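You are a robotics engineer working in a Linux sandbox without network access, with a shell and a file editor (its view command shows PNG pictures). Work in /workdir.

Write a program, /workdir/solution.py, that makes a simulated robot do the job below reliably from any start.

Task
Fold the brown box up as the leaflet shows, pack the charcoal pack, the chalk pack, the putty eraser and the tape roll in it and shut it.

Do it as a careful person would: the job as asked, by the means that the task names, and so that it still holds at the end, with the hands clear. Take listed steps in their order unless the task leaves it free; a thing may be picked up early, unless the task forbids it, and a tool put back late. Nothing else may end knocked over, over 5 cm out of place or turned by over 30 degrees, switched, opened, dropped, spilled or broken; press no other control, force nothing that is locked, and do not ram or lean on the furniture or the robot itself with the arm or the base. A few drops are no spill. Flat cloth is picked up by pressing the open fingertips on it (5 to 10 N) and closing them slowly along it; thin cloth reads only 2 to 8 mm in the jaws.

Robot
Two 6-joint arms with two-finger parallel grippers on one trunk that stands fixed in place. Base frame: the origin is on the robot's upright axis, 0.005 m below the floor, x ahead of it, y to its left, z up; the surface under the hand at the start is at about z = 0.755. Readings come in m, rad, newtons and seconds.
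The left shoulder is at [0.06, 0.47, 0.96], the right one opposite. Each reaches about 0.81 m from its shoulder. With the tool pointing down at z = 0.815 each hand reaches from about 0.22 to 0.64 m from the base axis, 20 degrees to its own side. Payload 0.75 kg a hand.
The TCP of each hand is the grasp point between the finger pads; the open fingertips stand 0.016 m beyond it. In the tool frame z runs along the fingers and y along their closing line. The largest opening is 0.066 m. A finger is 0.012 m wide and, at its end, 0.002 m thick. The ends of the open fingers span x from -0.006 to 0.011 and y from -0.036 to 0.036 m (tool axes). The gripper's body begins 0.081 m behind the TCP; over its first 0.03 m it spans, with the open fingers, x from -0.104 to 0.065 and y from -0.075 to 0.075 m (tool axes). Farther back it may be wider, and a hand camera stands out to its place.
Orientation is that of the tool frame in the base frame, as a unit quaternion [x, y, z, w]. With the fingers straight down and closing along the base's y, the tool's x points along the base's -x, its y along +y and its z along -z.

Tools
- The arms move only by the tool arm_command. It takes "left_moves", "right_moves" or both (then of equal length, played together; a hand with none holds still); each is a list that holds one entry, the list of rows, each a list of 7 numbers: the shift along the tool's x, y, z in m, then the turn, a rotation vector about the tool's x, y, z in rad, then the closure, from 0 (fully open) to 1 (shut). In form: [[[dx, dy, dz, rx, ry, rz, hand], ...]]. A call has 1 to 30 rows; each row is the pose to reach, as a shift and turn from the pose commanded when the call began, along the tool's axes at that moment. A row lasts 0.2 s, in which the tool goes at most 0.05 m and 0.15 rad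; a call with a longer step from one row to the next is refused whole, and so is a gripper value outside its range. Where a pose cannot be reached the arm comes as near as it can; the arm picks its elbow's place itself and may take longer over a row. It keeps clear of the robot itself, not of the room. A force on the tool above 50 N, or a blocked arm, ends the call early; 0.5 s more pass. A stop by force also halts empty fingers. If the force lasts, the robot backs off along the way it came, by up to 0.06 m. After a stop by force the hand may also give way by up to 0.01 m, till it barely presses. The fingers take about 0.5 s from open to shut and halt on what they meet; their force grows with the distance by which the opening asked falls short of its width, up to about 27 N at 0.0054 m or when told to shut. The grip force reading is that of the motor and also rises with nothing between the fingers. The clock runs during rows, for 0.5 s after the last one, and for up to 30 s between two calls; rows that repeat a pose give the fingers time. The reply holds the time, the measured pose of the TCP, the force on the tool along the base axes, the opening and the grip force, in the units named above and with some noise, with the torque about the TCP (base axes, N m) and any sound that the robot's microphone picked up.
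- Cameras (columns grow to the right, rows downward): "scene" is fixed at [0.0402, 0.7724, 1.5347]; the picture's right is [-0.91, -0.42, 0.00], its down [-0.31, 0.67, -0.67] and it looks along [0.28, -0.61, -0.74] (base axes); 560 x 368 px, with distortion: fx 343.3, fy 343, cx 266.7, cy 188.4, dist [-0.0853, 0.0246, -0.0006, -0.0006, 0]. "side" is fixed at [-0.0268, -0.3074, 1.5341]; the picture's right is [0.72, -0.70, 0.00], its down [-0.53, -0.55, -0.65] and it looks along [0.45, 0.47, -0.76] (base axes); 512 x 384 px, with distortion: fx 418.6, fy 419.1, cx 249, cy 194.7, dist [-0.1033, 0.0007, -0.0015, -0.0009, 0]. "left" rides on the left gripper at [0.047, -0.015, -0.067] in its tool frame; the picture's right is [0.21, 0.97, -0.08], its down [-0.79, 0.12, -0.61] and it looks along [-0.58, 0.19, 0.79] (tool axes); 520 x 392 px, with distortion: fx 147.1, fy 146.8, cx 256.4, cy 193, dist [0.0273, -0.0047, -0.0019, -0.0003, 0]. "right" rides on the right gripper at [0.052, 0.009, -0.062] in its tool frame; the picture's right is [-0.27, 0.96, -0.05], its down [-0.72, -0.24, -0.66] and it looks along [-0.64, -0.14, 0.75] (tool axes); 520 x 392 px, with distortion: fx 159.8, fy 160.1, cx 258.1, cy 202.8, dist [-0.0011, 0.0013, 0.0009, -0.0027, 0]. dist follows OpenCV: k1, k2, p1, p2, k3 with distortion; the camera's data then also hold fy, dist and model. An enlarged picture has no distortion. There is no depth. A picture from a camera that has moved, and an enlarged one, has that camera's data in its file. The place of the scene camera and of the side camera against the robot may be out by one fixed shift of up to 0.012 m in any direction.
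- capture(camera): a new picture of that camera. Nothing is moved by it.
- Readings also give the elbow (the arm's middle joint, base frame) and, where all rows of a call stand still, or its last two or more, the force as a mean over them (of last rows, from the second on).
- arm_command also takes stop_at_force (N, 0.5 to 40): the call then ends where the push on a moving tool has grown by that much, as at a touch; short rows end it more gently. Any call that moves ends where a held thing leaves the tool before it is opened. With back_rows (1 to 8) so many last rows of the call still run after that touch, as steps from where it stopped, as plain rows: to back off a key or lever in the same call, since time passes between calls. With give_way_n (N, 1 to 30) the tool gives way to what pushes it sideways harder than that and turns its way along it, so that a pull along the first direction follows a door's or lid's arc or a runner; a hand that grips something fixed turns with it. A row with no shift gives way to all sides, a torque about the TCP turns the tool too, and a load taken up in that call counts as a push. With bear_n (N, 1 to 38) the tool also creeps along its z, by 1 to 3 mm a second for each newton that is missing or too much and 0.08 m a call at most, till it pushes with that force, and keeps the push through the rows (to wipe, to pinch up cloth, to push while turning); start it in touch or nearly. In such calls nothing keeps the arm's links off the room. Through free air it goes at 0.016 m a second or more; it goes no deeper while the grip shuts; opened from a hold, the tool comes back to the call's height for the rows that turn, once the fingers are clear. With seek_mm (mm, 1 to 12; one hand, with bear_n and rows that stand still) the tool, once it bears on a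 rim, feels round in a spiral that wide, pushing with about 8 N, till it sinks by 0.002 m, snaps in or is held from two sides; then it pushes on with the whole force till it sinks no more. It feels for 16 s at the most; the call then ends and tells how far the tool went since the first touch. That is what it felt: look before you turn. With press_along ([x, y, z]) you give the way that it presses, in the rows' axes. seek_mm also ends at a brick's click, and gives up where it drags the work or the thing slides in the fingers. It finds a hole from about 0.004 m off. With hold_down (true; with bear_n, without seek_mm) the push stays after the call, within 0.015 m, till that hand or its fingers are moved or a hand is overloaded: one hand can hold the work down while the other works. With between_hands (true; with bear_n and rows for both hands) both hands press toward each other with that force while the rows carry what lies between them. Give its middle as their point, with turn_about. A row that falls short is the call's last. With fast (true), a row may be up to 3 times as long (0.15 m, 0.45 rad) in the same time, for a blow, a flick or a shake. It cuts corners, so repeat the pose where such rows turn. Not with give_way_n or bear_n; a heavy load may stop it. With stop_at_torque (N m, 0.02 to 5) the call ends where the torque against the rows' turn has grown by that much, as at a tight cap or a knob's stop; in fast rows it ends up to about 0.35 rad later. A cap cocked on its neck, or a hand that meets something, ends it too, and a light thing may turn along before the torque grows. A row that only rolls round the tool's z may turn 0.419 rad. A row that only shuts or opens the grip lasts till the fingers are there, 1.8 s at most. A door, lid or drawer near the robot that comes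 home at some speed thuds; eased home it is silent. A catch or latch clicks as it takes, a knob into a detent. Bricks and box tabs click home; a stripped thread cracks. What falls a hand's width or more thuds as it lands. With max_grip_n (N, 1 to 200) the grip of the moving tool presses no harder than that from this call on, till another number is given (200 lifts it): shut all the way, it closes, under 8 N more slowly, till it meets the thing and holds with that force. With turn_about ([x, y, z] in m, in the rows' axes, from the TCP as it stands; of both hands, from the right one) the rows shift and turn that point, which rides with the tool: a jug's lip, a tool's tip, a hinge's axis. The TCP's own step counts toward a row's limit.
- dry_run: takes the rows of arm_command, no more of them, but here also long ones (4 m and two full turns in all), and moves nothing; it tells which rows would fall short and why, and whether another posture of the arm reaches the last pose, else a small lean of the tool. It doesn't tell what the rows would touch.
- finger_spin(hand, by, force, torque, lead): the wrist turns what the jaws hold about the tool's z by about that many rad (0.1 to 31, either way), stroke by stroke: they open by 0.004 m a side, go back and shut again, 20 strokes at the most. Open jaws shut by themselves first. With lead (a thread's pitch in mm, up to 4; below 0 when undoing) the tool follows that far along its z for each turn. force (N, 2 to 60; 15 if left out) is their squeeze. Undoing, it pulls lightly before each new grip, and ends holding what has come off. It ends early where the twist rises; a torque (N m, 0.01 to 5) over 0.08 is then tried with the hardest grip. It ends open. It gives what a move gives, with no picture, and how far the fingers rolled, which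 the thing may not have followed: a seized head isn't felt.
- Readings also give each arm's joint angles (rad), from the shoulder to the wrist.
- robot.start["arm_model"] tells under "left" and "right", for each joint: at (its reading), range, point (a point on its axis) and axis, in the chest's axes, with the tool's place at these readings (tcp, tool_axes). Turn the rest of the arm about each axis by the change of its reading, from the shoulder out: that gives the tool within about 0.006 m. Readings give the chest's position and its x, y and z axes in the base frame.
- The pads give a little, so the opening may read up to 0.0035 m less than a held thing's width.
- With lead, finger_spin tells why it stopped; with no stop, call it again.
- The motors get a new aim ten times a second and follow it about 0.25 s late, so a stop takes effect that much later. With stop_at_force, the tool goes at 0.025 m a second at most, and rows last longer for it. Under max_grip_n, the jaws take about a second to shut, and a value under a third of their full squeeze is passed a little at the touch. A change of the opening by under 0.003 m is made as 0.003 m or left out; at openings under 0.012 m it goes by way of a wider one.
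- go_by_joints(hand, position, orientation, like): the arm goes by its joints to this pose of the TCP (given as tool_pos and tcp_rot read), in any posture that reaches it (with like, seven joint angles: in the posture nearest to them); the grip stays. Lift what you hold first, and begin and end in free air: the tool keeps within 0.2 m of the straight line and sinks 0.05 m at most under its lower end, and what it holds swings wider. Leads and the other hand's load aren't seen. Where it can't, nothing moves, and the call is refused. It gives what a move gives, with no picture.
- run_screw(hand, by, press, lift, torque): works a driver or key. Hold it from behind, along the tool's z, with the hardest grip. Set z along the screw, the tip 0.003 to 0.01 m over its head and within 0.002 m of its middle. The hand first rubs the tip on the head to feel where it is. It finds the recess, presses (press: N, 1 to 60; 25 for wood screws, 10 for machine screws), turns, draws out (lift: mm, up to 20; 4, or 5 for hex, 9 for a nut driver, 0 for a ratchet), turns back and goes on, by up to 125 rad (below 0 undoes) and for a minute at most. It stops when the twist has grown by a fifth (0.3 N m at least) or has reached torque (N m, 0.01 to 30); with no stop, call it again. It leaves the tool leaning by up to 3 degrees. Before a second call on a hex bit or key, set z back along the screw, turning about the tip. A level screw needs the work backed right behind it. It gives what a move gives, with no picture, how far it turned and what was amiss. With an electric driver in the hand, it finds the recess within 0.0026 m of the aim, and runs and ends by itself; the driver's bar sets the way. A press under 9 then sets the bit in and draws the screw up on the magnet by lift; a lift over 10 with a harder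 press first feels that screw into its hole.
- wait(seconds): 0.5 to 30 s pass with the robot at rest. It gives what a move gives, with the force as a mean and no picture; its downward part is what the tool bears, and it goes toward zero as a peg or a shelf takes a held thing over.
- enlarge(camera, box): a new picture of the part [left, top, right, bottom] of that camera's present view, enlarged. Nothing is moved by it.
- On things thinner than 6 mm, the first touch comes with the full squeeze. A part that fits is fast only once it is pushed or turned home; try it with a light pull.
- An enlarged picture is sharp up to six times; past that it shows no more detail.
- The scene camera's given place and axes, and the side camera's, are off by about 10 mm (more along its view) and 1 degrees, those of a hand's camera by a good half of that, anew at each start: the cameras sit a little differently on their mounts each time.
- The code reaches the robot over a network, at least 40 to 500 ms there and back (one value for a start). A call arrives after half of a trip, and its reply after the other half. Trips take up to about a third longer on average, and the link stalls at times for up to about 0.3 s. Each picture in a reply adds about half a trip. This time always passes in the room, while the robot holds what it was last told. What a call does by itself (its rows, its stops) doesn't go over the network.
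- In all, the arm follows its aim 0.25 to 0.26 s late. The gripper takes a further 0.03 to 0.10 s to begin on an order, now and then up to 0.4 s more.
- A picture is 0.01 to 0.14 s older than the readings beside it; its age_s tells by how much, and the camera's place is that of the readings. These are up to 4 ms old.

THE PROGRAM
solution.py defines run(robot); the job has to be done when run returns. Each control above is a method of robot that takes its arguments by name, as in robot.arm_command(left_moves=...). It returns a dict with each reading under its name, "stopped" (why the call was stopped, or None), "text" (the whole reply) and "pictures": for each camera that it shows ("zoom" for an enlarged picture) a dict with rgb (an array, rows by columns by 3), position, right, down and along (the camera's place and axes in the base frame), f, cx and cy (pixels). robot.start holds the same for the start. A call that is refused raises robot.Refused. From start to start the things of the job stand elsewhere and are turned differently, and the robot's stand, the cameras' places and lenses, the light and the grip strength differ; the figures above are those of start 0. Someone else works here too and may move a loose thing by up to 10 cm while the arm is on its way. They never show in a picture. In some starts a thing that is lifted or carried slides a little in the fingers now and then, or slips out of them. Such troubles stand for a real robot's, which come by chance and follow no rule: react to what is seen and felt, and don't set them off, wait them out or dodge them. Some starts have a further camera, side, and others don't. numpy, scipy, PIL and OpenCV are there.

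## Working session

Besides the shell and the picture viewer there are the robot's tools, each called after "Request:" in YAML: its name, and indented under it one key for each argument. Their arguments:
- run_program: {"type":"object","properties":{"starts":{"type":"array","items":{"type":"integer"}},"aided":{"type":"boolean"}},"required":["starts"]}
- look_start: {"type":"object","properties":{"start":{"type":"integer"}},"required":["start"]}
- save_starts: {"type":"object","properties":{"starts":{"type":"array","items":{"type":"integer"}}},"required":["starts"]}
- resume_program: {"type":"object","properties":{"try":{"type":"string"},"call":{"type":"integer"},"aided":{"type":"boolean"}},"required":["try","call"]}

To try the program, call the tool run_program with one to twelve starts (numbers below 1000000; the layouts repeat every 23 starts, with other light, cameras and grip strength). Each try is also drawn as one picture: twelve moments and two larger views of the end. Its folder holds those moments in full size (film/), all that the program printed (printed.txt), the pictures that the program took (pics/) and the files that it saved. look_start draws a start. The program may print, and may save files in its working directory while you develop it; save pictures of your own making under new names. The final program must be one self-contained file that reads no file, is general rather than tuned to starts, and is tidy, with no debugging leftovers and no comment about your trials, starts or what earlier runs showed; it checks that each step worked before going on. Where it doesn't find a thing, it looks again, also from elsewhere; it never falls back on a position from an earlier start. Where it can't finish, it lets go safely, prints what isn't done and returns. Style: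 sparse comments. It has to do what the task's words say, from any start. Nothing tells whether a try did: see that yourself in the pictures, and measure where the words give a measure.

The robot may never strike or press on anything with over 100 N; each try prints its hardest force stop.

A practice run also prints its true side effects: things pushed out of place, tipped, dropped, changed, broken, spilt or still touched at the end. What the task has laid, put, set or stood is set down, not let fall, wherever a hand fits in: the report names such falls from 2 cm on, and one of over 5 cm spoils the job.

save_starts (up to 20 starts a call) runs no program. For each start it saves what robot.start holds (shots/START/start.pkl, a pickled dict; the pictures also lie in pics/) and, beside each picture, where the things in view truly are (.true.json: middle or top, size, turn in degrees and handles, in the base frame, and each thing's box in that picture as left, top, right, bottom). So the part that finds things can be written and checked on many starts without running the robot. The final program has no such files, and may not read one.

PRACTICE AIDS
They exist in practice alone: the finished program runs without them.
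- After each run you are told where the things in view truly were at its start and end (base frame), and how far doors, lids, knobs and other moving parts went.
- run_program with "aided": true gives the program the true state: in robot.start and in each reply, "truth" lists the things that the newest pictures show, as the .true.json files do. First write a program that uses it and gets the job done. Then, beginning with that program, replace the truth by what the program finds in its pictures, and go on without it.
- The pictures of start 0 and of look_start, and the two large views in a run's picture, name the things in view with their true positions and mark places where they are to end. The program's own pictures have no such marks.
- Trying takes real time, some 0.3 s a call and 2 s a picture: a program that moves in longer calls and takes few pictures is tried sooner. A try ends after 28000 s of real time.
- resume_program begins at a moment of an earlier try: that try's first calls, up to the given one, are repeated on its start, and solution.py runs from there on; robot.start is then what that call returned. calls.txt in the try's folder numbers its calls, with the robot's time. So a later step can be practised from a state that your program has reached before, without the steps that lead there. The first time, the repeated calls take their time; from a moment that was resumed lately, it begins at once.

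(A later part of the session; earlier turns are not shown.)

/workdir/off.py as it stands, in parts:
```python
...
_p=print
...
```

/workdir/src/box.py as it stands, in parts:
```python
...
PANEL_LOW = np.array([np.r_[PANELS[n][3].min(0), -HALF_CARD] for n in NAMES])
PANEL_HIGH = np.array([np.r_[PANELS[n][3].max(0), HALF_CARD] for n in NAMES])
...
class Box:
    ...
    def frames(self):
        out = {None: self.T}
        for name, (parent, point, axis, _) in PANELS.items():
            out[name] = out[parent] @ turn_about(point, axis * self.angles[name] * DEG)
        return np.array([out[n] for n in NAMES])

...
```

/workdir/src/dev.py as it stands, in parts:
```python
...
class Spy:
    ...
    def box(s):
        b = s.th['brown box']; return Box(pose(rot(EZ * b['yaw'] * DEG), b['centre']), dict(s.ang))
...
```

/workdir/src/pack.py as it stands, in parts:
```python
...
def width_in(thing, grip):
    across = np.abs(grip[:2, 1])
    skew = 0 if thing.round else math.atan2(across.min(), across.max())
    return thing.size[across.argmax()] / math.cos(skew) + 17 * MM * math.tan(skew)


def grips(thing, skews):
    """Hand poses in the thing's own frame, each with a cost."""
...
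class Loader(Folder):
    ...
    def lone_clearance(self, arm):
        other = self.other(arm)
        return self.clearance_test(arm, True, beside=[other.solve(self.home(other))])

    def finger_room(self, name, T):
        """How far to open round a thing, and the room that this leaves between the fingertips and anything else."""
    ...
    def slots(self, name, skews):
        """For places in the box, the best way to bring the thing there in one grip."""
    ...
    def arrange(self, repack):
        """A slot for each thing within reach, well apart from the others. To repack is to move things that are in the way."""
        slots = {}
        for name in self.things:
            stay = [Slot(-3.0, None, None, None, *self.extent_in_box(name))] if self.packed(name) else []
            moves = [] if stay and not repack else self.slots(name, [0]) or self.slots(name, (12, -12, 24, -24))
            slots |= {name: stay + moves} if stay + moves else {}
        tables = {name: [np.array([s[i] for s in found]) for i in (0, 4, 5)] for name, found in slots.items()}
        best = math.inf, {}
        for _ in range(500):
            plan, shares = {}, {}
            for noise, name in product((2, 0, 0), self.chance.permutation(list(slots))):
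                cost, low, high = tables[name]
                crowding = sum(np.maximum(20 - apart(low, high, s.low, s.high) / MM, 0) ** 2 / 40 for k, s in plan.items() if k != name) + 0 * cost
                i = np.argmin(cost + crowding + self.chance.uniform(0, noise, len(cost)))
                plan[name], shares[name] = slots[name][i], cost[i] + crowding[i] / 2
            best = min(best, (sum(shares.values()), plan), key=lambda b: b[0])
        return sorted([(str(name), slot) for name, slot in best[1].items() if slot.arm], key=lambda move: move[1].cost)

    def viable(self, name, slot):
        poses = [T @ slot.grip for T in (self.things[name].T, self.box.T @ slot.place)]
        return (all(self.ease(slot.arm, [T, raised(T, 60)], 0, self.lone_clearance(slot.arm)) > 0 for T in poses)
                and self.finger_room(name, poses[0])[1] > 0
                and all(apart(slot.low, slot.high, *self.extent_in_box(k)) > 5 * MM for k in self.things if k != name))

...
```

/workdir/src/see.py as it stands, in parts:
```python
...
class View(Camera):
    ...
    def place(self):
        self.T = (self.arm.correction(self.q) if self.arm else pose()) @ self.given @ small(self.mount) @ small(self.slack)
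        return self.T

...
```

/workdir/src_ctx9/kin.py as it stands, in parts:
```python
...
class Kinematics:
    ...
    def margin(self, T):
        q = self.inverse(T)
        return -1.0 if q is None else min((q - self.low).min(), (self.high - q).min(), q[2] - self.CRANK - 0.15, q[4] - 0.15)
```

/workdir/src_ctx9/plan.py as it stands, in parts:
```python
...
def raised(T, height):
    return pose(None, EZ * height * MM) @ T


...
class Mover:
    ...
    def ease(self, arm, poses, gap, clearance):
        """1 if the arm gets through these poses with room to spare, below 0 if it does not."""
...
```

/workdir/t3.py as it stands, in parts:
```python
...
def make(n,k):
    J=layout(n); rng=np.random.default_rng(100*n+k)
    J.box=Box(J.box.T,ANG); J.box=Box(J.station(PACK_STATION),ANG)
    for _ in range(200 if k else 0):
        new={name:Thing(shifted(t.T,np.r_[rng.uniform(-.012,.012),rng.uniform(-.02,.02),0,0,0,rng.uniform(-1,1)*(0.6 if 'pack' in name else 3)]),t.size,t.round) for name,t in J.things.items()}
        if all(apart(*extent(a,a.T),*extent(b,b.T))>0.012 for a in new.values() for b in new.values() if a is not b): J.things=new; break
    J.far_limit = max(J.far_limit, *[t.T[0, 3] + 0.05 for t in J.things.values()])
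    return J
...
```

```bash
cd /workdir && export OMP_NUM_THREADS=1; cat > t5.py <<'E'
src=open('t3.py').read().split("if __name__")[0]; exec(src)
import collections
for a in ((7,1),(10,2),(14,1),(17,0),(17,2),(17,3)):
    J=make(*a); name='charcoal pack'; thing=J.things[name]; J.things={name:thing}; out=[]
    walls = J.box.frames()[1:], PANEL_LOW[1:], PANEL_HIGH[1:]
    for skews in ([0],(12,-12,24,-24)):
        C=collections.Counter()
        for cost,grip in grips(thing,skews):
            T=thing.T@grip; gap=width_in(thing,grip)+0.01
            for arm in (J.left,J.right):
                if min(arm.kin.margin(T),arm.kin.margin(raised(T,60)))>0.08:
                    C[arm.name[0]+'reach']+=1; C[arm.name[0]+'free']+=J.ease(arm,[T,raised(T,60)],gap,J.lone_clearance(arm))>0
        out.append(({k:int(v) for k,v in C.items()},len(J.slots(name,skews))))
    _p(a,out)
E
python3 t5.py
```

```text
(7, 1) [({}, 0), ({'rreach': 20, 'rfree': 12}, 0)]
(10, 2) [({}, 0), ({}, 0)]
(14, 1) [({'lreach': 23, 'lfree': 20}, 794), ({'lreach': 83, 'lfree': 66}, 928)]
(17, 0) [({'lreach': 15, 'lfree': 12}, 495), ({'lreach': 50, 'lfree': 35}, 540)]
(17, 2) [({'lreach': 2, 'lfree': 2}, 43), ({'lreach': 18, 'lfree': 15}, 356)]
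(17, 3) [({'lreach': 15, 'lfree': 7}, 189), ({'lreach': 44, 'lfree': 27}, 407)]
```

```bash
cd /workdir && export OMP_NUM_THREADS=1; sed -i 's/key=lambda move: move\[1\].cost)/key=lambda move: -move[1].cost)/' src/pack.py; time python3 t3.py 4 14 17 7; cat > t5.py <<'E'
src=open('t3.py').read().split("if __name__")[0]; exec(src)
for a in ((14,1),(17,0)):
    J=make(*a); name='charcoal pack'
    for rep in (False,):
        for n,s in J.arrange(rep): 
            poses = [T @ s.grip for T in (J.things[n].T, J.box.T @ s.place)]
            _p(n,round(s.cost,1),s.arm.name,(s.place[:2,3]*1000).round(),J.viable(n,s),[round(J.ease(s.arm,[T,raised(T,60)],0,J.lone_clearance(s.arm)),2) for T in poses],J.finger_room(n,poses[0]),s.grip[:3,2].round(2))
E
python3 t5.py
```

```text
(14, 1) [0.39 0.18] no hand can bring the remainin char[612.  42.]108 chall0.3 tapel-0.2 puttl-0.3 29s
(14, 3) [0.39 0.18] no hand can bring the remainin char[612.  34.]116 chall0.2 tapel-0.3 puttl-0.4 29s
(17, 0) [0.405 0.175] no hand can bring the remainin char[619.  40.]111 chall1.6 puttl0.1 tapel-0.0 22s
(17, 2) [0.405 0.175] no hand can bring the remainin char[630.  36.]94 chall0.7 puttl0.1 tapel-0.1 20s
(17, 3) [0.405 0.175] no hand can bring the remainin char[629.  35.]136 chall0.7 puttl0.4 tapel-0.1 20s
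(7, 1) [0.405 0.165] no hand can bring the remainin char[613. -52.]-75 chalr0.4 puttl-0.1 tapel-0.5 24s
6 ok of 12
charcoal pack 1.0 left [-20.  62.] False [np.float64(-0.05), np.float64(0.35)] (np.float64(0.05744744433207288), np.float64(0.011)) [-0.64 -0.12 -0.76]
chalk pack 0.3 left [ 40. -28.] True [np.float64(0.0), np.float64(0.61)] (np.float64(0.064), np.float64(0.011)) [ 0.41  0.   -0.91]
tape roll -0.2 left [-30. -48.] True [np.float64(0.51), 1.0] (np.float64(0.0659), np.float64(0.00545)) [-0.07 -0.12 -0.99]
putty eraser -0.3 left [-40.  12.] True [np.float64(0.68), 1.0] (np.float64(0.061), np.float64(0.009000000000000001)) [ 0.    0.14 -0.99]
chalk pack 1.6 left [30.  2.] True [np.float64(0.04), 1.0] (np.float64(0.06493427015021334), np.float64(0.011)) [ 0.39  0.24 -0.89]
charcoal pack 1.1 left [-20.  62.] False [np.float64(-0.05), np.float64(0.35)] (np.float64(0.05945366372190327), np.float64(0.011)) [-0.64 -0.12 -0.76]
putty eraser 0.1 left [ 30. -58.] True [np.float64(0.33), 1.0] (np.float64(0.056), np.float64(0.005)) [ 0.    0.41 -0.91]
tape roll -0.0 left [-40. -48.] True [np.float64(0.26), 1.0] (np.float64(0.0659), np.float64(0.00595)) [-0.28  0.   -0.96]
real	2m11.544s
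user	4m0.700s
sys	0m0.148s
```

```bash
cd /workdir && wc -l src/*.py && cat src/pack.py
```

```text
   221 src/arm.py
   179 src/box.py
   195 src/dev.py
     7 src/e1.py
     4 src/e2.py
     3 src/e3.py
   433 src/job.py
   102 src/kin.py
    81 src/main.py
   172 src/pack.py
   197 src/plan.py
   231 src/see.py
    88 src/shut.py
   145 src/things.py
   210 src/watch.py
  2268 total


BEARINGS = np.array([rot(EZ * a * DEG) @ EX for a in range(0, 180, 15)])
Slot = namedtuple('Slot', 'cost arm grip place low high')


def extent(thing, T):
    """Where the thing, placed at T, begins and ends along each of the bearings."""
    half = thing.size[0] / 2 if thing.round else np.abs(BEARINGS @ T[:3, :3]) @ thing.size / 2
    return BEARINGS @ T[:3, 3] - half, BEARINGS @ T[:3, 3] + half


def apart(low, high, other_low, other_high):
    return np.maximum(low - other_high, other_low - high).max(-1)


def width_in(thing, grip):
    across = np.abs(grip[:2, 1])
    skew = 0 if thing.round else math.atan2(across.min(), across.max())
    return thing.size[across.argmax()] / math.cos(skew) + 17 * MM * math.tan(skew)


def grips(thing, skews):
    """Hand poses in the thing's own frame, each with a cost."""
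    for turn, skew, pitch, roll in product(range(0, 360, 30 if thing.round else 90), skews, range(-56, 57, 8), (0, 7, -7, 14, -14, 20, -20)):
        R = rot(EZ * (turn + skew) * DEG) @ rot(EY * pitch * DEG) @ rot(EX * roll * DEG) @ np.diag([-1., 1, -1])
        width = width_in(thing, R)
        height = 2.5 * MM + 8.5 * MM * abs(R[2, 0]) + (width / 2 + 5 * MM) * abs(R[2, 1])
        if width < 60 * MM and width * abs(R[2, 1]) < thing.size[2] - 6 * MM:
            tip = R[:, 2] * [6 * MM, 6 * MM, 0] + EZ * (height - thing.size[2] / 2)
            yield (pitch / 45) ** 2 + (roll / 12) ** 2 + abs(skew) / 10, pose(R, tip - R @ TIP)


class Loader(Folder):
    moves, fresh, doubted = (), False, np.zeros(3)

    def extent_in_box(self, name):
        return extent(self.things[name], inv(self.box.T) @ self.things[name].T)

    def packed(self, name):
        low, high = self.extent_in_box(name)
        return (low[[0, 6]] > -81 * MM).all() and (high[[0, 6]] < [81 * MM, 93 * MM]).all()

    def lone_clearance(self, arm):
        other = self.other(arm)
        return self.clearance_test(arm, True, beside=[other.solve(self.home(other))])

    def finger_room(self, name, T):
        """How far to open round a thing, and the room that this leaves between the fingertips and anything else."""
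        width = width_in(self.things[name], inv(self.things[name].T) @ T)

        def room(slack):
            tips = apply(T, np.array([(x * MM, f * (width / 2 + slack), 10 * MM) for x in (-6, 2, 11) for f in (-1, 1)]))
            return min([slack] + [t.distance(tips).min() - 4 * MM for k, t in self.things.items() if k != name])

        slack = max(np.minimum(np.arange(3, 12) * MM, (FULL_GAP - width) / 2), key=room)
        return width + 2 * slack, room(slack)

    def slots(self, name, skews):
        """For places in the box, the best way to bring the thing there in one grip."""
        thing, found, holds = self.things[name], [], []
        tests = {arm: self.lone_clearance(arm) for arm in (self.left, self.right)}
        walls = self.box.frames()[1:], PANEL_LOW[1:], PANEL_HIGH[1:]
        for cost, grip in grips(thing, skews):
            T, gap = thing.T @ grip, width_in(thing, grip) + 10 * MM
            hand = apply(grip, SPHERES[:, :3] + np.outer(SPHERES[:, 4] * gap, EY))
            for arm, test in tests.items():
                ease = self.ease(arm, [T, raised(T, 60)], gap, test)
                if ease > 0 and (solid_distance(*walls, apply(thing.T, hand)) > SPHERES[:, 3]).all():
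                    cramped = 0.4 * max(0, 5 - self.finger_room(name, T)[1] / MM)
                    holds.append((cost + cramped - 0.5 * ease, arm, grip, hand, grip[:3, 3] - grip[:3, 2] * arm.kin.HAND, arm.kin.shoulder))
        if not holds:
            return found
        costs, arms, poses, hands, wrists, shoulders = map(np.array, zip(*sorted(holds, key=lambda hold: hold[0])))
        for u, v, yaw in product(range(-50, 51, 10), range(-58, 73, 10), range(0, 360, 60 if thing.round else 15)):
            place = pose(rot(EZ * yaw * DEG), [u * MM, v * MM, HALF_CARD + thing.size[2] / 2])
            (low, high), there = extent(thing, place), self.box.T @ place
            if low[[0, 6]].min() < -76 * MM or high[0] > 76 * MM or high[6] > 85 * MM:
                continue
            within = np.flatnonzero(np.linalg.norm(apply(there, wrists) - shoulders, axis=1) < 0.592)[:60]
            room = solid_distance(*walls, apply(there, hands[within].reshape(-1, 3))).reshape(-1, len(SPHERES)) - SPHERES[:, 3]
            for i in within[room.min(1) > 3 * MM][:8]:
                if self.ease(arms[i], [there @ poses[i], raised(there @ poses[i], 60)], 0, tests[arms[i]]) > 0.2:
                    found.append(Slot(costs[i], arms[i], poses[i], place, low, high))
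                    break
        return found

    def arrange(self, repack):
        """A slot for each thing within reach, well apart from the others. To repack is to move things that are in the way."""
        slots = {}
        for name in self.things:
            stay = [Slot(-3.0, None, None, None, *self.extent_in_box(name))] if self.packed(name) else []
            moves = [] if stay and not repack else self.slots(name, [0]) or self.slots(name, (12, -12, 24, -24))
            slots |= {name: stay + moves} if stay + moves else {}
        tables = {name: [np.array([s[i] for s in found]) for i in (0, 4, 5)] for name, found in slots.items()}
        best = math.inf, {}
        for _ in range(500):
            plan, shares = {}, {}
            for noise, name in product((2, 0, 0), self.chance.permutation(list(slots))):
                cost, low, high = tables[name]
                crowding = sum(np.maximum(20 - apart(low, high, s.low, s.high) / MM, 0) ** 2 / 40 for k, s in plan.items() if k != name) + 0 * cost
                i = np.argmin(cost + crowding + self.chance.uniform(0, noise, len(cost)))
                plan[name], shares[name] = slots[name][i], cost[i] + crowding[i] / 2
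            best = min(best, (sum(shares.values()), plan), key=lambda b: b[0])
        return sorted([(str(name), slot) for name, slot in best[1].items() if slot.arm], key=lambda move: -move[1].cost)

    def viable(self, name, slot):
        poses = [T @ slot.grip for T in (self.things[name].T, self.box.T @ slot.place)]
        return (all(self.ease(slot.arm, [T, raised(T, 60)], 0, self.lone_clearance(slot.arm)) > 0 for T in poses)
                and self.finger_room(name, poses[0])[1] > 0
                and all(apart(slot.low, slot.high, *self.extent_in_box(k)) > 5 * MM for k in self.things if k != name))

    def next_move(self):
        for attempt in range(3):
            self.moves = self.arrange(attempt == 2) if attempt else self.moves
            for i, move in enumerate(self.moves):
                if self.viable(*move):
                    return self.moves.pop(i)
        raise OutOfReach('no hand can bring the remaining things into the box')

    def pick_up(self, name, slot):
        arm, rig, thing = slot.arm, self.rig, self.things[name]
        self.park(self.other(arm))
        self.travel(arm, raised(thing.T @ slot.grip, 55), FULL_GAP)
        seen, clearness = fit_thing([self.snapshot(arm)], name, thing, self.box, 20)
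        if clearness > 0.5 and np.linalg.norm((thing.T - seen.T)[:3, 3]) < 9 * MM:
            thing.T = blend(thing.T, seen.T, 0.7)
        elif np.linalg.norm(thing.T[:3, 3] - self.doubted) > 9 * MM:
            # Glare can hide it in this one view, so it counts as there if the next search finds it in the same place.
            self.doubted = thing.T[:3, 3].copy()
            raise Trouble(f'the {name} is no longer there')
        T, width = thing.T @ slot.grip, width_in(thing, slot.grip)
        gap = self.finger_room(name, T)[0]
        rig.move(arm, [raised(T, 24)], gap, rest=2)
        rig.settle(arm, axes=(1, 1, 0.5))
        rig.move(arm, [T], step=3 * MM)
        if arm.error()[2] > -8 * MM:
            rig.move(arm, [T], 0, rest=6, max_grip_n=10)
        if arm.gap or not thing.size[:2].min() - 8 * MM < arm.opening < width + 8 * MM:
            rig.move(arm, [T], gap, rest=2)
            raise Trouble(f'the {name} is not in the fingers')

    def transfer(self, name, slot):
        arm, rig = slot.arm, self.rig
        self.pick_up(name, slot)
        width = arm.opening
        self.rise(arm, 55)
        thing, T = self.things.pop(name), self.box.T @ slot.place @ slot.grip
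        arm.load = apply(inv(slot.grip), -thing.outline())
        if arm.opening > width - 8 * MM:
            self.approach(arm, raised(T, 1), 0, 60, 24)
        if arm.opening < width - 8 * MM:
            raise Trouble(f'the {name} slipped out of the fingers')
        rig.move(arm, [raised(T, -1)], push=-2 * EZ, rest=1)
        rig.move(arm, [raised(T, 1)], arm.opening + 11 * MM, rest=3)
        arm.load = np.zeros((0, 3))
        self.rise(arm, 65)
        self.things[name] = Thing(self.box.T @ slot.place, thing.size, thing.round)

    def pack(self, count):
        """Goes on until so many of the things lie in the box."""
        if not any(map(self.packed, self.things)):
            self.bring_to(PACK_STATION)
        for _ in range(5):
            if not self.fresh:
                self.look_for_things()
            self.fresh = sum(map(self.packed, self.things)) >= count
            if self.fresh:
                return
            self.far_limit = max(self.far_limit, *[t.T[0, 3] + 0.05 for t in self.things.values()])
            self.transfer(*self.next_move())
        raise Trouble('the things do not stay in the box')
```

```bash
cd /workdir && cat t3.py && cat src/main.py && cat src/e3.py && cat build.py
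```

```text
# t3.py nvariants [layouts]: packing planner
exec(open('off.py').read())
import traceback,time
from multiprocessing import Pool
print=lambda *a:None
ANG={**{(k,s):a for k,a in (('side',89),('front ear',89),('back ear',86),('wing',96)) for s in (-1,1)},'front':89.5,'top':85,'inner':95,'back':31,'flap':59}
def make(n,k):
    J=layout(n); rng=np.random.default_rng(100*n+k)
    J.box=Box(J.box.T,ANG); J.box=Box(J.station(PACK_STATION),ANG)
    for _ in range(200 if k else 0):
        new={name:Thing(shifted(t.T,np.r_[rng.uniform(-.012,.012),rng.uniform(-.02,.02),0,0,0,rng.uniform(-1,1)*(0.6 if 'pack' in name else 3)]),t.size,t.round) for name,t in J.things.items()}
        if all(apart(*extent(a,a.T),*extent(b,b.T))>0.012 for a in new.values() for b in new.values() if a is not b): J.things=new; break
    J.far_limit = max(J.far_limit, *[t.T[0, 3] + 0.05 for t in J.things.values()])
    return J
def one(a):
    global fit_thing
    J=make(*a); t=time.time(); msg='ok'; log=[]
    fit_thing=lambda v,n,g,b,s:(g,1); Job.snapshot=lambda *a:None
    try:
        for _ in range(8):
            if all(map(J.packed,J.things)): break
            name,s=J.next_move(); log.append(f'{name[:4]}{s.arm.name[0]}{s.cost:.1f}')
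            Fake.opening=lambda f,arm,w=width_in(J.things[name],s.grip):max(arm.gap,w)
            J.transfer(name,s)
    except Trouble as e: msg=str(e)[:30]+' '+' '.join(f'{k[:4]}{(t.T[:2,3]*1000).round()}{rotvec(t.T[:3,:3])[2]/DEG:.0f}' for k,t in J.things.items() if not J.packed(k))
    return f"{a} {J.box.T[:2,3].round(3)} {msg} {' '.join(log)} {time.time()-t:.0f}s"
if __name__=='__main__':
    R=Pool(2).map(one,[(n,k) for n in ([int(x) for x in sys.argv[2:]] or range(20)) for k in range(int(sys.argv[1]))],1)
    for r in R:
        if ' ok ' not in r or len(R)<7: _p(r)
    _p(sum(' ok ' in r for r in R),'ok of',len(R))


class Job(Closer):
    def steps(self):
        """Each step of the leaflet: its name, how it is done, and the creases that it leaves in doubt if it fails."""
        yield 'finding the box', self.survey, None
        first = -1 if self.at(-114, 112)[0] > 0.315 else 1
        for name in (('side', first), ('side', -first)):
            yield 'raising the sides', partial(self.raise_side, name), {name: 25}
        for name in (('front ear', -1), ('front ear', 1)):
            yield 'turning the front ears in', partial(self.turn_ear, name), {name: 35}
        yield 'raising the front wall', self.raise_front, {'front': 20, 'top': 5}
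        yield 'folding the inner wall over', self.crease_inner, {'front': 8, 'top': 5, 'inner': 25}
        yield 'locking the front wall', self.lock_front, {'front': 8, 'top': 12, 'inner': 12}
        for name in (('back ear', -1), ('back ear', 1)):
            yield 'turning the back ears in', partial(self.turn_ear, name), {name: 35}
        yield 'raising the back wall', self.raise_back, {'back': 14}
        for step, name in product((self.start_wing, self.fold_wing), (('wing', -1), ('wing', 1))):
            yield 'folding the lid wings in', partial(step, name), {'back': 5, name: 25}
        yield 'folding the flap in', self.fold_flap, {'back': 5, 'flap': 25}
        for count in range(1, len(KINDS) + 1):
            yield 'packing the things', partial(self.pack, count), {}
        yield 'shutting the lid', self.shut, None

    def set_down(self, arm):
        while arm.opening > 10 * MM and arm.error()[2] > -6 * MM and apply(arm.goal, arm.load)[:, 2].min() > self.table:
            self.rise(arm, -6)
        arm.load = np.zeros((0, 3))

    def free_hand(self, arm):
        """Lets go and draws back slowly, as the fingers may be caught."""
        arm.relax()
        gap = min(arm.opening + (16 if len(arm.load) else 40) * MM, FULL_GAP) if arm.opening > 1 * MM else 0
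        with suppress(Trouble):
            if len(arm.load):
                self.set_down(arm)
            self.open_upward(arm, gap)
        for back in (45, 20, 0, 0):
            arm.relax()
            try:
                return self.rig.move(arm, [raised(arm.goal, 8), backed(raised(arm.goal, 60 - back), back)], gap, step=3 * MM)
            except Stopped:
                gap *= 0.8
            except OutOfReach:
                pass

    def stand_back(self):
        for arm in (self.right, self.left):
            arm.relax()
            if arm.tool[2, 3] < self.table + 0.28:
                self.free_hand(arm)
        self.park(self.right)
        self.park(self.left)

    def persist(self, step, doubts, tries=6):
        cramped = False
        for attempt in range(tries):
            try:
                if attempt:
                    self.stand_back()
                if attempt and doubts is not None:
                    self.look({name: (self.box.angles[name], spread) for name, spread in doubts.items()})
                if cramped and min(self.box.angles['side', side] for side in (-1, 1)) > 60:
                    self.bring_to(self.wish + self.chance.normal(0, (0.008, 0.025)) * (attempt > 1), 0)
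                return step()
            except (Trouble, self.rig.robot.Refused) as trouble:
                cramped = isinstance(trouble, OutOfReach)
                if attempt == tries - 1:
                    raise


def run(robot):
    job, task = Job(robot), 'starting'
    try:
        job.wake()
        for task, step, doubts in job.steps():
            job.persist(step, doubts)
    except (Trouble, robot.Refused) as trouble:
        print(f'Not done: {task} and the steps after it ({trouble}).')
    with suppress(Trouble, robot.Refused):
        job.stand_back()
def experiment(J,rig,L,R,spy):
    flow(J); J.stand_back()
    J.dwell(20); snap(J,'end',J.at(0,0,50),0.16,('scene',)); print('#END',fmt(spy.ang))
import sys,glob,pickle,os
# build.py exp.py [checkpoint file [call]]
parts=[l.strip() for l in open('src/ORDER')]
s=''.join(open(f'src/{p}.py').read() for p in parts)
if len(sys.argv)>1:
    s+=open('src/dev.py').read()
    s+='\nCHECK=%r\n'%(open(glob.glob(sys.argv[2])[0]).read() if len(sys.argv)>2 else None)
    if len(sys.argv)>3:
        rec=[r for r in pickle.load(open(os.path.dirname(glob.glob(sys.argv[2])[0])+'/rec.pkl','rb')) if r[0]==int(sys.argv[3])]
        s+='REC=pickle.loads(%r)\n'%pickle.dumps(rec)
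    s+=open(sys.argv[1]).read()
open('solution.py','w').write(s)
compile(s,'solution.py','exec')
```

```bash
cd /workdir && cat src/plan.py && cat src/things.py
```

```text
def hand_spheres():
    """x, y, z, radius in the tool frame, and how far each moves along y with the finger gap."""
    spheres = []
    for depth, r in ((1, 1), (8, 2.5), (17, 4), (28, 6), (42, 8), (58, 11), (76, 15)):
        for x in (r - np.clip(2.3 + 0.384 * depth, 6, 28), np.clip(7.3 + 0.23 * depth, 11, 23) - r):
            spheres += [(x, f * (0.123 * depth + r), 16 - depth, r, f * 500) for f in (-1, 1)]
    spheres += [(x, y, -96, 16, 0) for x in (-16, 16) for y in (-60, -36, -12, 12, 36, 60)]
    spheres += [(-52, 0, -108, 20, 0), (-90, 0, -112, 31, 0), (52, 0, -73, 17, 0)] + [(0, 0, z, 38, 0) for z in (-135, -168, -200)]
    return np.array(spheres) * MM


SPHERES = hand_spheres()
FINGER_ENDS, FINGERS = 12, 28
TRUNK_FRONT, TRUNK_TOP = 0.19, 0.86


def solid_distance(frames, low, high, points):
    local = (points - frames[:, None, :3, 3]) @ frames[:, :3, :3]
    return np.linalg.norm(np.maximum(np.maximum(low[:, None] - local, local - high[:, None]), 0), axis=2).min(0)


def trunk_distance(points):
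    return np.hypot(np.maximum(points[:, 0] - TRUNK_FRONT, 0), np.maximum(points[:, 2] - TRUNK_TOP, 0))


def raised(T, height):
    return pose(None, EZ * height * MM) @ T


def backed(T, distance):
    return T @ pose(None, -EZ * distance * MM)


class Mover:
    """Moves the arms clear of the table, the trunk, the box, the things and each other."""

    def __init__(self, robot):
        self.rig = Rig(robot)
        self.left, self.right = self.rig.left, self.rig.right
        self.box = self.board = None
        self.things = {}
        self.far_limit = 0.63
        self.chance = np.random.default_rng(0)

    def other(self, arm):
        return self.right if arm is self.left else self.left

    @property
    def table(self):
        return self.box.T[2, 3] - HALF_CARD

    @staticmethod
    def shape(arm, q, gap):
        T, _, joints = arm.kin.chain(q)
        hand = apply(T, SPHERES[:, :3] + np.outer(SPHERES[:, 4] * gap, EY))
        forearm = joints[3] + np.outer(np.linspace(0.1, 1, 8), joints[2] - joints[3])
        return np.vstack([hand, forearm, apply(T, arm.load)]), np.r_[SPHERES[:, 3], np.full(8, 0.046), np.zeros(len(arm.load))]

    def clearance_test(self, arm, touching=False, box=None, beside=None):
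        """Gives the least distance of a posture from all obstacles. When touching, the fingers may meet box and table."""
        other = self.other(arm)
        there, radii = map(np.concatenate, zip(*[self.shape(other, q, FULL_GAP) for q in beside or [other.aim]]))
        frames = (box or self.box).frames()
        solids = [*self.things.values(), self.board or Thing(pose(), np.zeros(3))]
        things, sizes = np.array([t.T for t in solids]), np.array([t.size for t in solids]) / 2
        ends, fingers = (FINGER_ENDS, FINGERS) if touching else (0, 0)

        def clearance(q, gap):
            P, r = self.shape(arm, q, gap)
            height = P[:, 2] - self.table
            return min((height - r)[ends:].min() + 0.01 * touching,
                       (trunk_distance(P) - r).min(),
                       (self.far_limit + 0.25 * height - P[:, 0] - r).min(),
                       (np.linalg.norm(P[:, None] - there, axis=2) - r[:, None] - radii).min() - 0.012,
                       (solid_distance(frames, PANEL_LOW, PANEL_HIGH, P[fingers:]) - r[fingers:]).min(),
                       (solid_distance(things, -sizes, sizes, P[ends:]) - r[ends:] - 0.01 * (r[ends:] > 0.0155)).min())
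        return clearance

    def can_push(self, arm, T, push):
        """A push takes a command well beyond the pose, and that too has to stay clear of the trunk."""
        if arm.kin.margin(T) <= 0:
            return False
        P, r = self.shape(arm, arm.solve(T) + arm.torque(arm.solve(T), push) / arm.STIFFNESS, 0)
        return (trunk_distance(P) - r).min() > -0.005

    def ease(self, arm, poses, gap, clearance):
        """1 if the arm gets through these poses with room to spare, below 0 if it does not."""
        score, last = 1.0, None
        for T in poses:
            margin = arm.kin.margin(T)
            if margin < 0.08:
                return -1.0
            q = arm.kin.inverse(T)
            if last is not None and np.abs(q - last).max() > 1.6:
                return -1.0
            score, last = min(score, (margin - 0.08) / 0.25, clearance(q, gap) / 0.012), q
        return score

    def ranked(self, arm, options, poses_of, gap=FULL_GAP, box=None, beside=None, touching=True):
        """options: (cost, option). Yields those whose poses the arm gets through, cheap and easy ones first."""
        clearance = self.clearance_test(arm, touching, box, beside)
        found = []
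        for cost, option in sorted(options, key=lambda o: o[0]):
            while found and found[-1][0] >= 1 - cost:
                yield found.pop()[1]
            score = self.ease(arm, poses_of(option), gap, clearance)
            if score > 0:
                found = sorted(found + [(score - cost, option)], key=lambda o: o[0])
        yield from (option for _, option in reversed(found))

    def choose(self, arm, *args, **keys):
        for option in self.ranked(arm, *args, **keys):
            return option
        raise OutOfReach(f'no posture of the {arm.name} arm suits this step')

    def choose_both(self, arm, options, poses_of, other_options, other_poses_of, meanwhile=slice(None), box=None):
        """An option for each arm such that the other one keeps clear of this one's poses."""
        for option in self.ranked(arm, options, poses_of, 25 * MM, box):
            beside = [arm.solve(T) for T in poses_of(option)[meanwhile]]
            for second in self.ranked(self.other(arm), other_options, other_poses_of, 0, box, beside):
                return option, second
        raise OutOfReach('the hands are in each other\'s way')

    def home(self, arm):
        return hand_pose(arm.kin.shoulder + [0.2, 0.17 * arm.kin.sense, 0.13], EY)

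    def travel(self, arm, T, gap=None):
        gap = arm.gap if gap is None else gap
        clearance, wide = self.clearance_test(arm), max(gap, arm.gap)
        q0, q1 = arm.aim, arm.solve(T)
        needed = min(0.02, clearance(q0, wide) - 0.002, clearance(q1, wide) - 0.002)

        def free(a, b):
            n = 2 + int(np.linalg.norm((b - a) * [1, 1, 1, 0.5, 0.5, 0.3]) / 0.03)
            return all(clearance(a + (b - a) * i / n, wide) >= needed for i in range(n, 0, -1))

        def detours(X):
            poses = [raised(X, max(0, self.table + level - X[2, 3]) / MM) for level in (0.08, 0.13, 0.2, 0.3)] + [backed(X, 60), self.home(arm)]
            poses += [shifted(raised(X, 60), self.chance.normal(0, 1, 6) * np.repeat([0.05, 0.25], 3) * (1 + i / 60)) for i in range(90)]
            return (arm.kin.inverse(X) for X in poses if arm.kin.margin(X) > 0.03)

        if free(q0, q1):
            return self.rig.swing(arm, [q1], gap)
        outward, inward = [q0], [q1]
        for a, b in zip(detours(arm.goal), detours(T)):
            pairs = []
            if free(q0, a):
                pairs, outward = [(a, q) for q in inward[:12]], outward + [a]
            if free(q1, b):
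                pairs, inward = pairs + [(q, b) for q in outward[:12]], inward + [b]
            for pair in pairs:
                if free(*pair):
                    return self.rig.swing(arm, [*pair, q1], gap)
        raise OutOfReach(f'the {arm.name} arm finds no free way')

    def park(self, arm):
        if not np.allclose(arm.goal, self.home(arm), atol=1e-3):
            self.travel(arm, self.home(arm), FULL_GAP)
        self.rig.refresh(arm)

    def approach(self, arm, T, gap, distance=55, short=8):
        self.travel(arm, raised(T, distance), gap)
        self.rig.move(arm, [raised(T, short)])
        self.rig.settle(arm, axes=(1, 1, 0.5))
        self.rig.move(arm, [T], step=3 * MM)

    def touch(self, arm, T):
        """Feels down for the surface near this pose; gives the arm's readings for the lowest point of the fingertips."""
        self.approach(arm, raised(T, 8), 0, 45, 6)
        free = arm.error()[2]
        for height in np.arange(5.5, -15, -2.5):
            self.rig.move(arm, [raised(T, height)])
            if free - arm.error()[2] > 3.5 * MM:
                break
        corners = apply(arm.read, np.array([(x, y, 16) for x in (-6, 11) for y in (-2, 2)]) * MM)
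        found = arm, arm.q, corners[apply(arm.correction(arm.q), corners)[:, 2].argmin()]
        self.rise(arm, 50)
        return found

    def rise(self, arm, height=60):
        self.rig.move(arm, [raised(arm.goal, height)])

    @staticmethod
    def toward_shoulder(arm, point):
        return unit((arm.kin.shoulder - point) * [1, 1, 0])

    def leaning(self, arm, tip, turn=0.0, least=0.0, way=None):
        """Fingertips at tip, the wrist leaning toward the shoulder as little as the reach allows; turn rolls the hand."""
        way = self.toward_shoulder(arm, tip) if way is None else way
        for lean in np.arange(least, 76, 1.5):
            R = hand_pose(tip, np.cross(way, EZ), way * lean * DEG)[:3, :3] @ rot(EZ * turn * DEG)
            T = pose(R, tip - R @ TIP)
            if np.linalg.norm(T[:3, 3] - R[:, 2] * arm.kin.HAND - arm.kin.shoulder) < 0.586:
                break
        return T


class Thing:
    def __init__(self, T, size, round=False):
        self.T, self.size, self.round = T, np.array(size, float), round

    def distance(self, points):
        local = np.abs(apply(inv(self.T), points))
        if self.round:
            local = np.c_[np.hypot(local[:, 0], local[:, 1]), 0 * local[:, 1], local[:, 2]]
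        return np.linalg.norm(np.maximum(local - self.size / 2, 0), axis=1)

    def outline(self):
        if self.round:
            return np.array([(math.cos(a), math.sin(a), 1) for a in np.arange(24) * 15 * DEG]) * self.size / 2
        return np.array(list(product((-1, 0, 1), (-1, 1), [1]))) * self.size / 2


def grid(low, high, step, z):
    return np.stack(np.meshgrid(np.arange(low[0], high[0], step), np.arange(low[1], high[1], step), [z]), -1)[:, :, 0]


def white_of(view, box):
    """The log colour of the table in this view."""
    points = grid((0.28, -0.4), (0.62, 0.6), 6 * MM, box.T[2, 3])
    log = sample(view.log, view.project(points))[view.sees(points)]
    log = log if len(log) > 50 else view.log.reshape(-1, 3)
    low, high = np.percentile(log.min(1), (75, 95))
    return np.median(log[(log.min(1) >= low) & (log.min(1) <= high)], 0)


def vote(views, box, points, measure):
    total, weight = np.zeros((2,) + points.shape[:2])
    for view in views:
        seen = view.sees(points)
        total += seen * measure(*np.moveaxis(sample(view.log, view.project(points)) - white_of(view, box), 2, 0))
        weight += seen
    return (total / np.maximum(weight, 1)).astype(np.float32)


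def find_board(views, box):
    centre = box.T[:3, 3]
    points = grid((0.15, centre[1] - 0.56), (0.76, centre[1] - 0.1), 3 * MM, centre[2] + 6 * MM)
    green = vote(views, box, points, lambda r, g, b: (g - r > 0.13) & (g - b > 0) & (g < -0.3)) > 0.45
    green = ndimage.binary_opening(green, iterations=2)
    labels, count = ndimage.label(ndimage.binary_dilation(green, iterations=10))
    if count == 0:
        return None
    green &= labels == 1 + np.argmax(ndimage.sum(green, labels, range(1, count + 1)))
    middle, size, angle = cv2.minAreaRect(points[green][:, :2].astype(np.float32))
    return Thing(pose(rot(EZ * angle * DEG), [*middle, centre[2] + 2.5 * MM]), np.r_[np.add(size, 3 * MM), 8 * MM])


def find_table_edge(views, box):
    """The table's near edge as x = a + b * y."""
    centre, step = box.T[:3, 3], 4 * MM
    best = (0.0, (centre[0] - 0.12, 0.0))
    for slope in np.arange(-0.3, 0.301, 0.02):
        points = grid((0.14, centre[1] - 0.3), (centre[0] - 0.09, centre[1] + 0.36), step, centre[2] - HALF_CARD)[::3]
        points[..., 0] += slope * (points[..., 1] - centre[1])
        blue = vote(views, box, points, lambda r, g, b: np.maximum(b - 2 * np.abs(r - b), -0.9))
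        rise = np.clip(blue[:, 3:] - blue[:, :-3], -0.1, 0.3).mean(0)
        score = rise * (1 + 0.03 * np.arange(len(rise)))
        if score.max() > best[0]:
            best = score.max(), (0.14 + (score.argmax() + 1.5) * step - slope * centre[1], slope)
    return best[1]


# Usual size in mm, and the margins by which a log colour suits the thing.
KINDS = {
    'charcoal pack': ((105, 34, 18), lambda r, g, b: (-4.2 - 10 * g, 2.5 - 25 * np.abs(r - g + 0.02), 2.2 - 25 * np.abs(g - b + 0.02))),
    'chalk pack': ((85, 40, 18), lambda r, g, b: (12 * (r - g) - 3.2, 20 * (g - b) + 0.6)),
    'putty eraser': ((44, 34, 18), lambda r, g, b: (16 * (b - g) - 2.1, 10 * (b - r) - 2)),
    'tape roll': ((52, 52, 18), lambda r, g, b: (25 * (g - b) - 2.7, 20 * (g - b) - 40 * (r - g), 25 * (r - g) + 1.5, 10 * g + 6.5)),
}


def likeness(view, points, name, box, step):
    """Up to 1 where the view shows the thing's colour at the points, print included, down to -1 where not, 0 where hidden."""
    r, g, b = np.moveaxis(sample(view.log, view.project(points)) - white_of(view, box), 2, 0)
    like = np.clip(np.min(KINDS[name][1](r, g, b), 0), -1, 1).astype(np.float32)
    seen = view.sees(points)
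    seen[seen] = box.crossings(view.T[:3, 3], points[seen], box.frames()).min(0) > 1
    span = 1 + 2 * round(3.5 * MM / step)
    return seen * cv2.morphologyEx(like * seen, cv2.MORPH_CLOSE, cv2.getStructuringElement(cv2.MORPH_ELLIPSE, (span, span)))


def silhouette(thing, eye, points):
    """Which points of a millimetre grid, level with the thing's top, show its colour to the eye. A roll's sides are dull."""
    def filled(corners):
        hull = cv2.convexHull(np.round((corners - points[0, 0])[:, :2] / MM * 16).astype(np.int32))
        return cv2.fillConvexPoly(np.zeros(points.shape[:2], np.uint8), hull, 1, shift=4)

    top = apply(thing.T, thing.outline())
    if thing.round:
        return filled(top) - filled(apply(thing.T, 0.4 * thing.outline()))
    height = eye[2] - top[0, 2]
    return filled(np.vstack([top, eye + (top - EZ * thing.size[2] - eye) * height / (height + thing.size[2])]))


def fit_thing(views, name, guess, box, stiffness=2):
    """Fits the thing's silhouettes to the views. Also gives how well they show it: near 1 if clearly, 0 if not at all."""
    middle, maps = guess.T[:3, 3], []
    points = grid(middle - 0.09, middle + 0.09, MM, middle[2] + guess.size[2] / 2)
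    for view in views:
        eye, like = view.T[:3, 3], likeness(view, points, name, box, MM)
        if unit(eye - middle)[2] > 0.45 and np.mean(like[silhouette(guess, eye, points) > 0] != 0) > 0.6:
            maps.append((eye, like * unit(eye - middle)[2] ** 2))

    def shape(x, blur=0 if guess.round else 2.5):
        size = guess.size + np.array([x[3] - blur, x[3 if guess.round else 4] - blur, 0]) * MM
        return Thing(guess.T @ small(np.r_[x[:2] * MM, 0, 0, 0, x[2] * 2 * DEG]), size, guess.round)

    def score(x):
        return np.mean([np.sum(like * silhouette(shape(x), eye, points)) for eye, like in maps]) - stiffness / 4 * x[3:] @ x[3:]

    def contrast(eye, like):
        inner = silhouette(shape(x), eye, points)
        ring = cv2.dilate(inner, np.ones((17, 17))) - cv2.dilate(inner, np.ones((5, 5)))
        return np.sum(inner * like > 0) / max(np.sum(inner * like != 0), 1) - np.mean(like[ring > 0] > 0)

    if not maps:
        return guess, 0.0
    x, ways = np.zeros(5), np.vstack([np.eye(5), [(1, 0, 0, 2, 0), (1, 0, 0, -2, 0), (0, 1, 0, 0, 2), (0, 1, 0, 0, -2)]])
    for step, way in product((4, 4, 4, 2, 2, 1, 1, 0.5), ways):
        x = max((x + k * step * way for k in (0, -1, 1)), key=score)
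    return shape(x, 0), np.median([contrast(*m) for m in maps]) - 0.03 * max(np.abs(x[3:]).max() - 9, 0)


def spot_thing(views, name, box, points, step, allowed):
    """The likeliest places and turns of the thing among the allowed grid points."""
    likes = np.array([likeness(v, points, name, box, step) for v in views])
    share = (np.maximum(likes, 0).sum(0) / np.maximum((likes != 0).sum(0), 1.3)).astype(np.float32)
    patch = grid([-22 * step] * 2, [22.5 * step] * 2, step, 0)
    things = [Thing(pose(rot(EZ * yaw * DEG)), np.array(KINDS[name][0]) * MM, name == 'tape roll') for yaw in range(0, 180, 12)]
    scores = []
    for thing in things:
        distance = thing.distance(patch.reshape(-1, 3)).reshape(patch.shape[:2])
        inner, ring = distance == 0, (distance > 4 * MM) & (distance < 13 * MM)
        scores.append(cv2.filter2D(share, -1, inner / inner.sum() - ring / ring.sum()) * allowed)
    scores = np.array(scores)
    while scores.max() > 0.25:
        k, i, j = np.unravel_index(scores.argmax(), scores.shape)
        yield Thing(pose(things[k].T[:3, :3], points[i, j]), things[k].size, things[k].round)
        scores[:, np.linalg.norm(points - points[i, j], axis=2) < 0.04] = 0
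```

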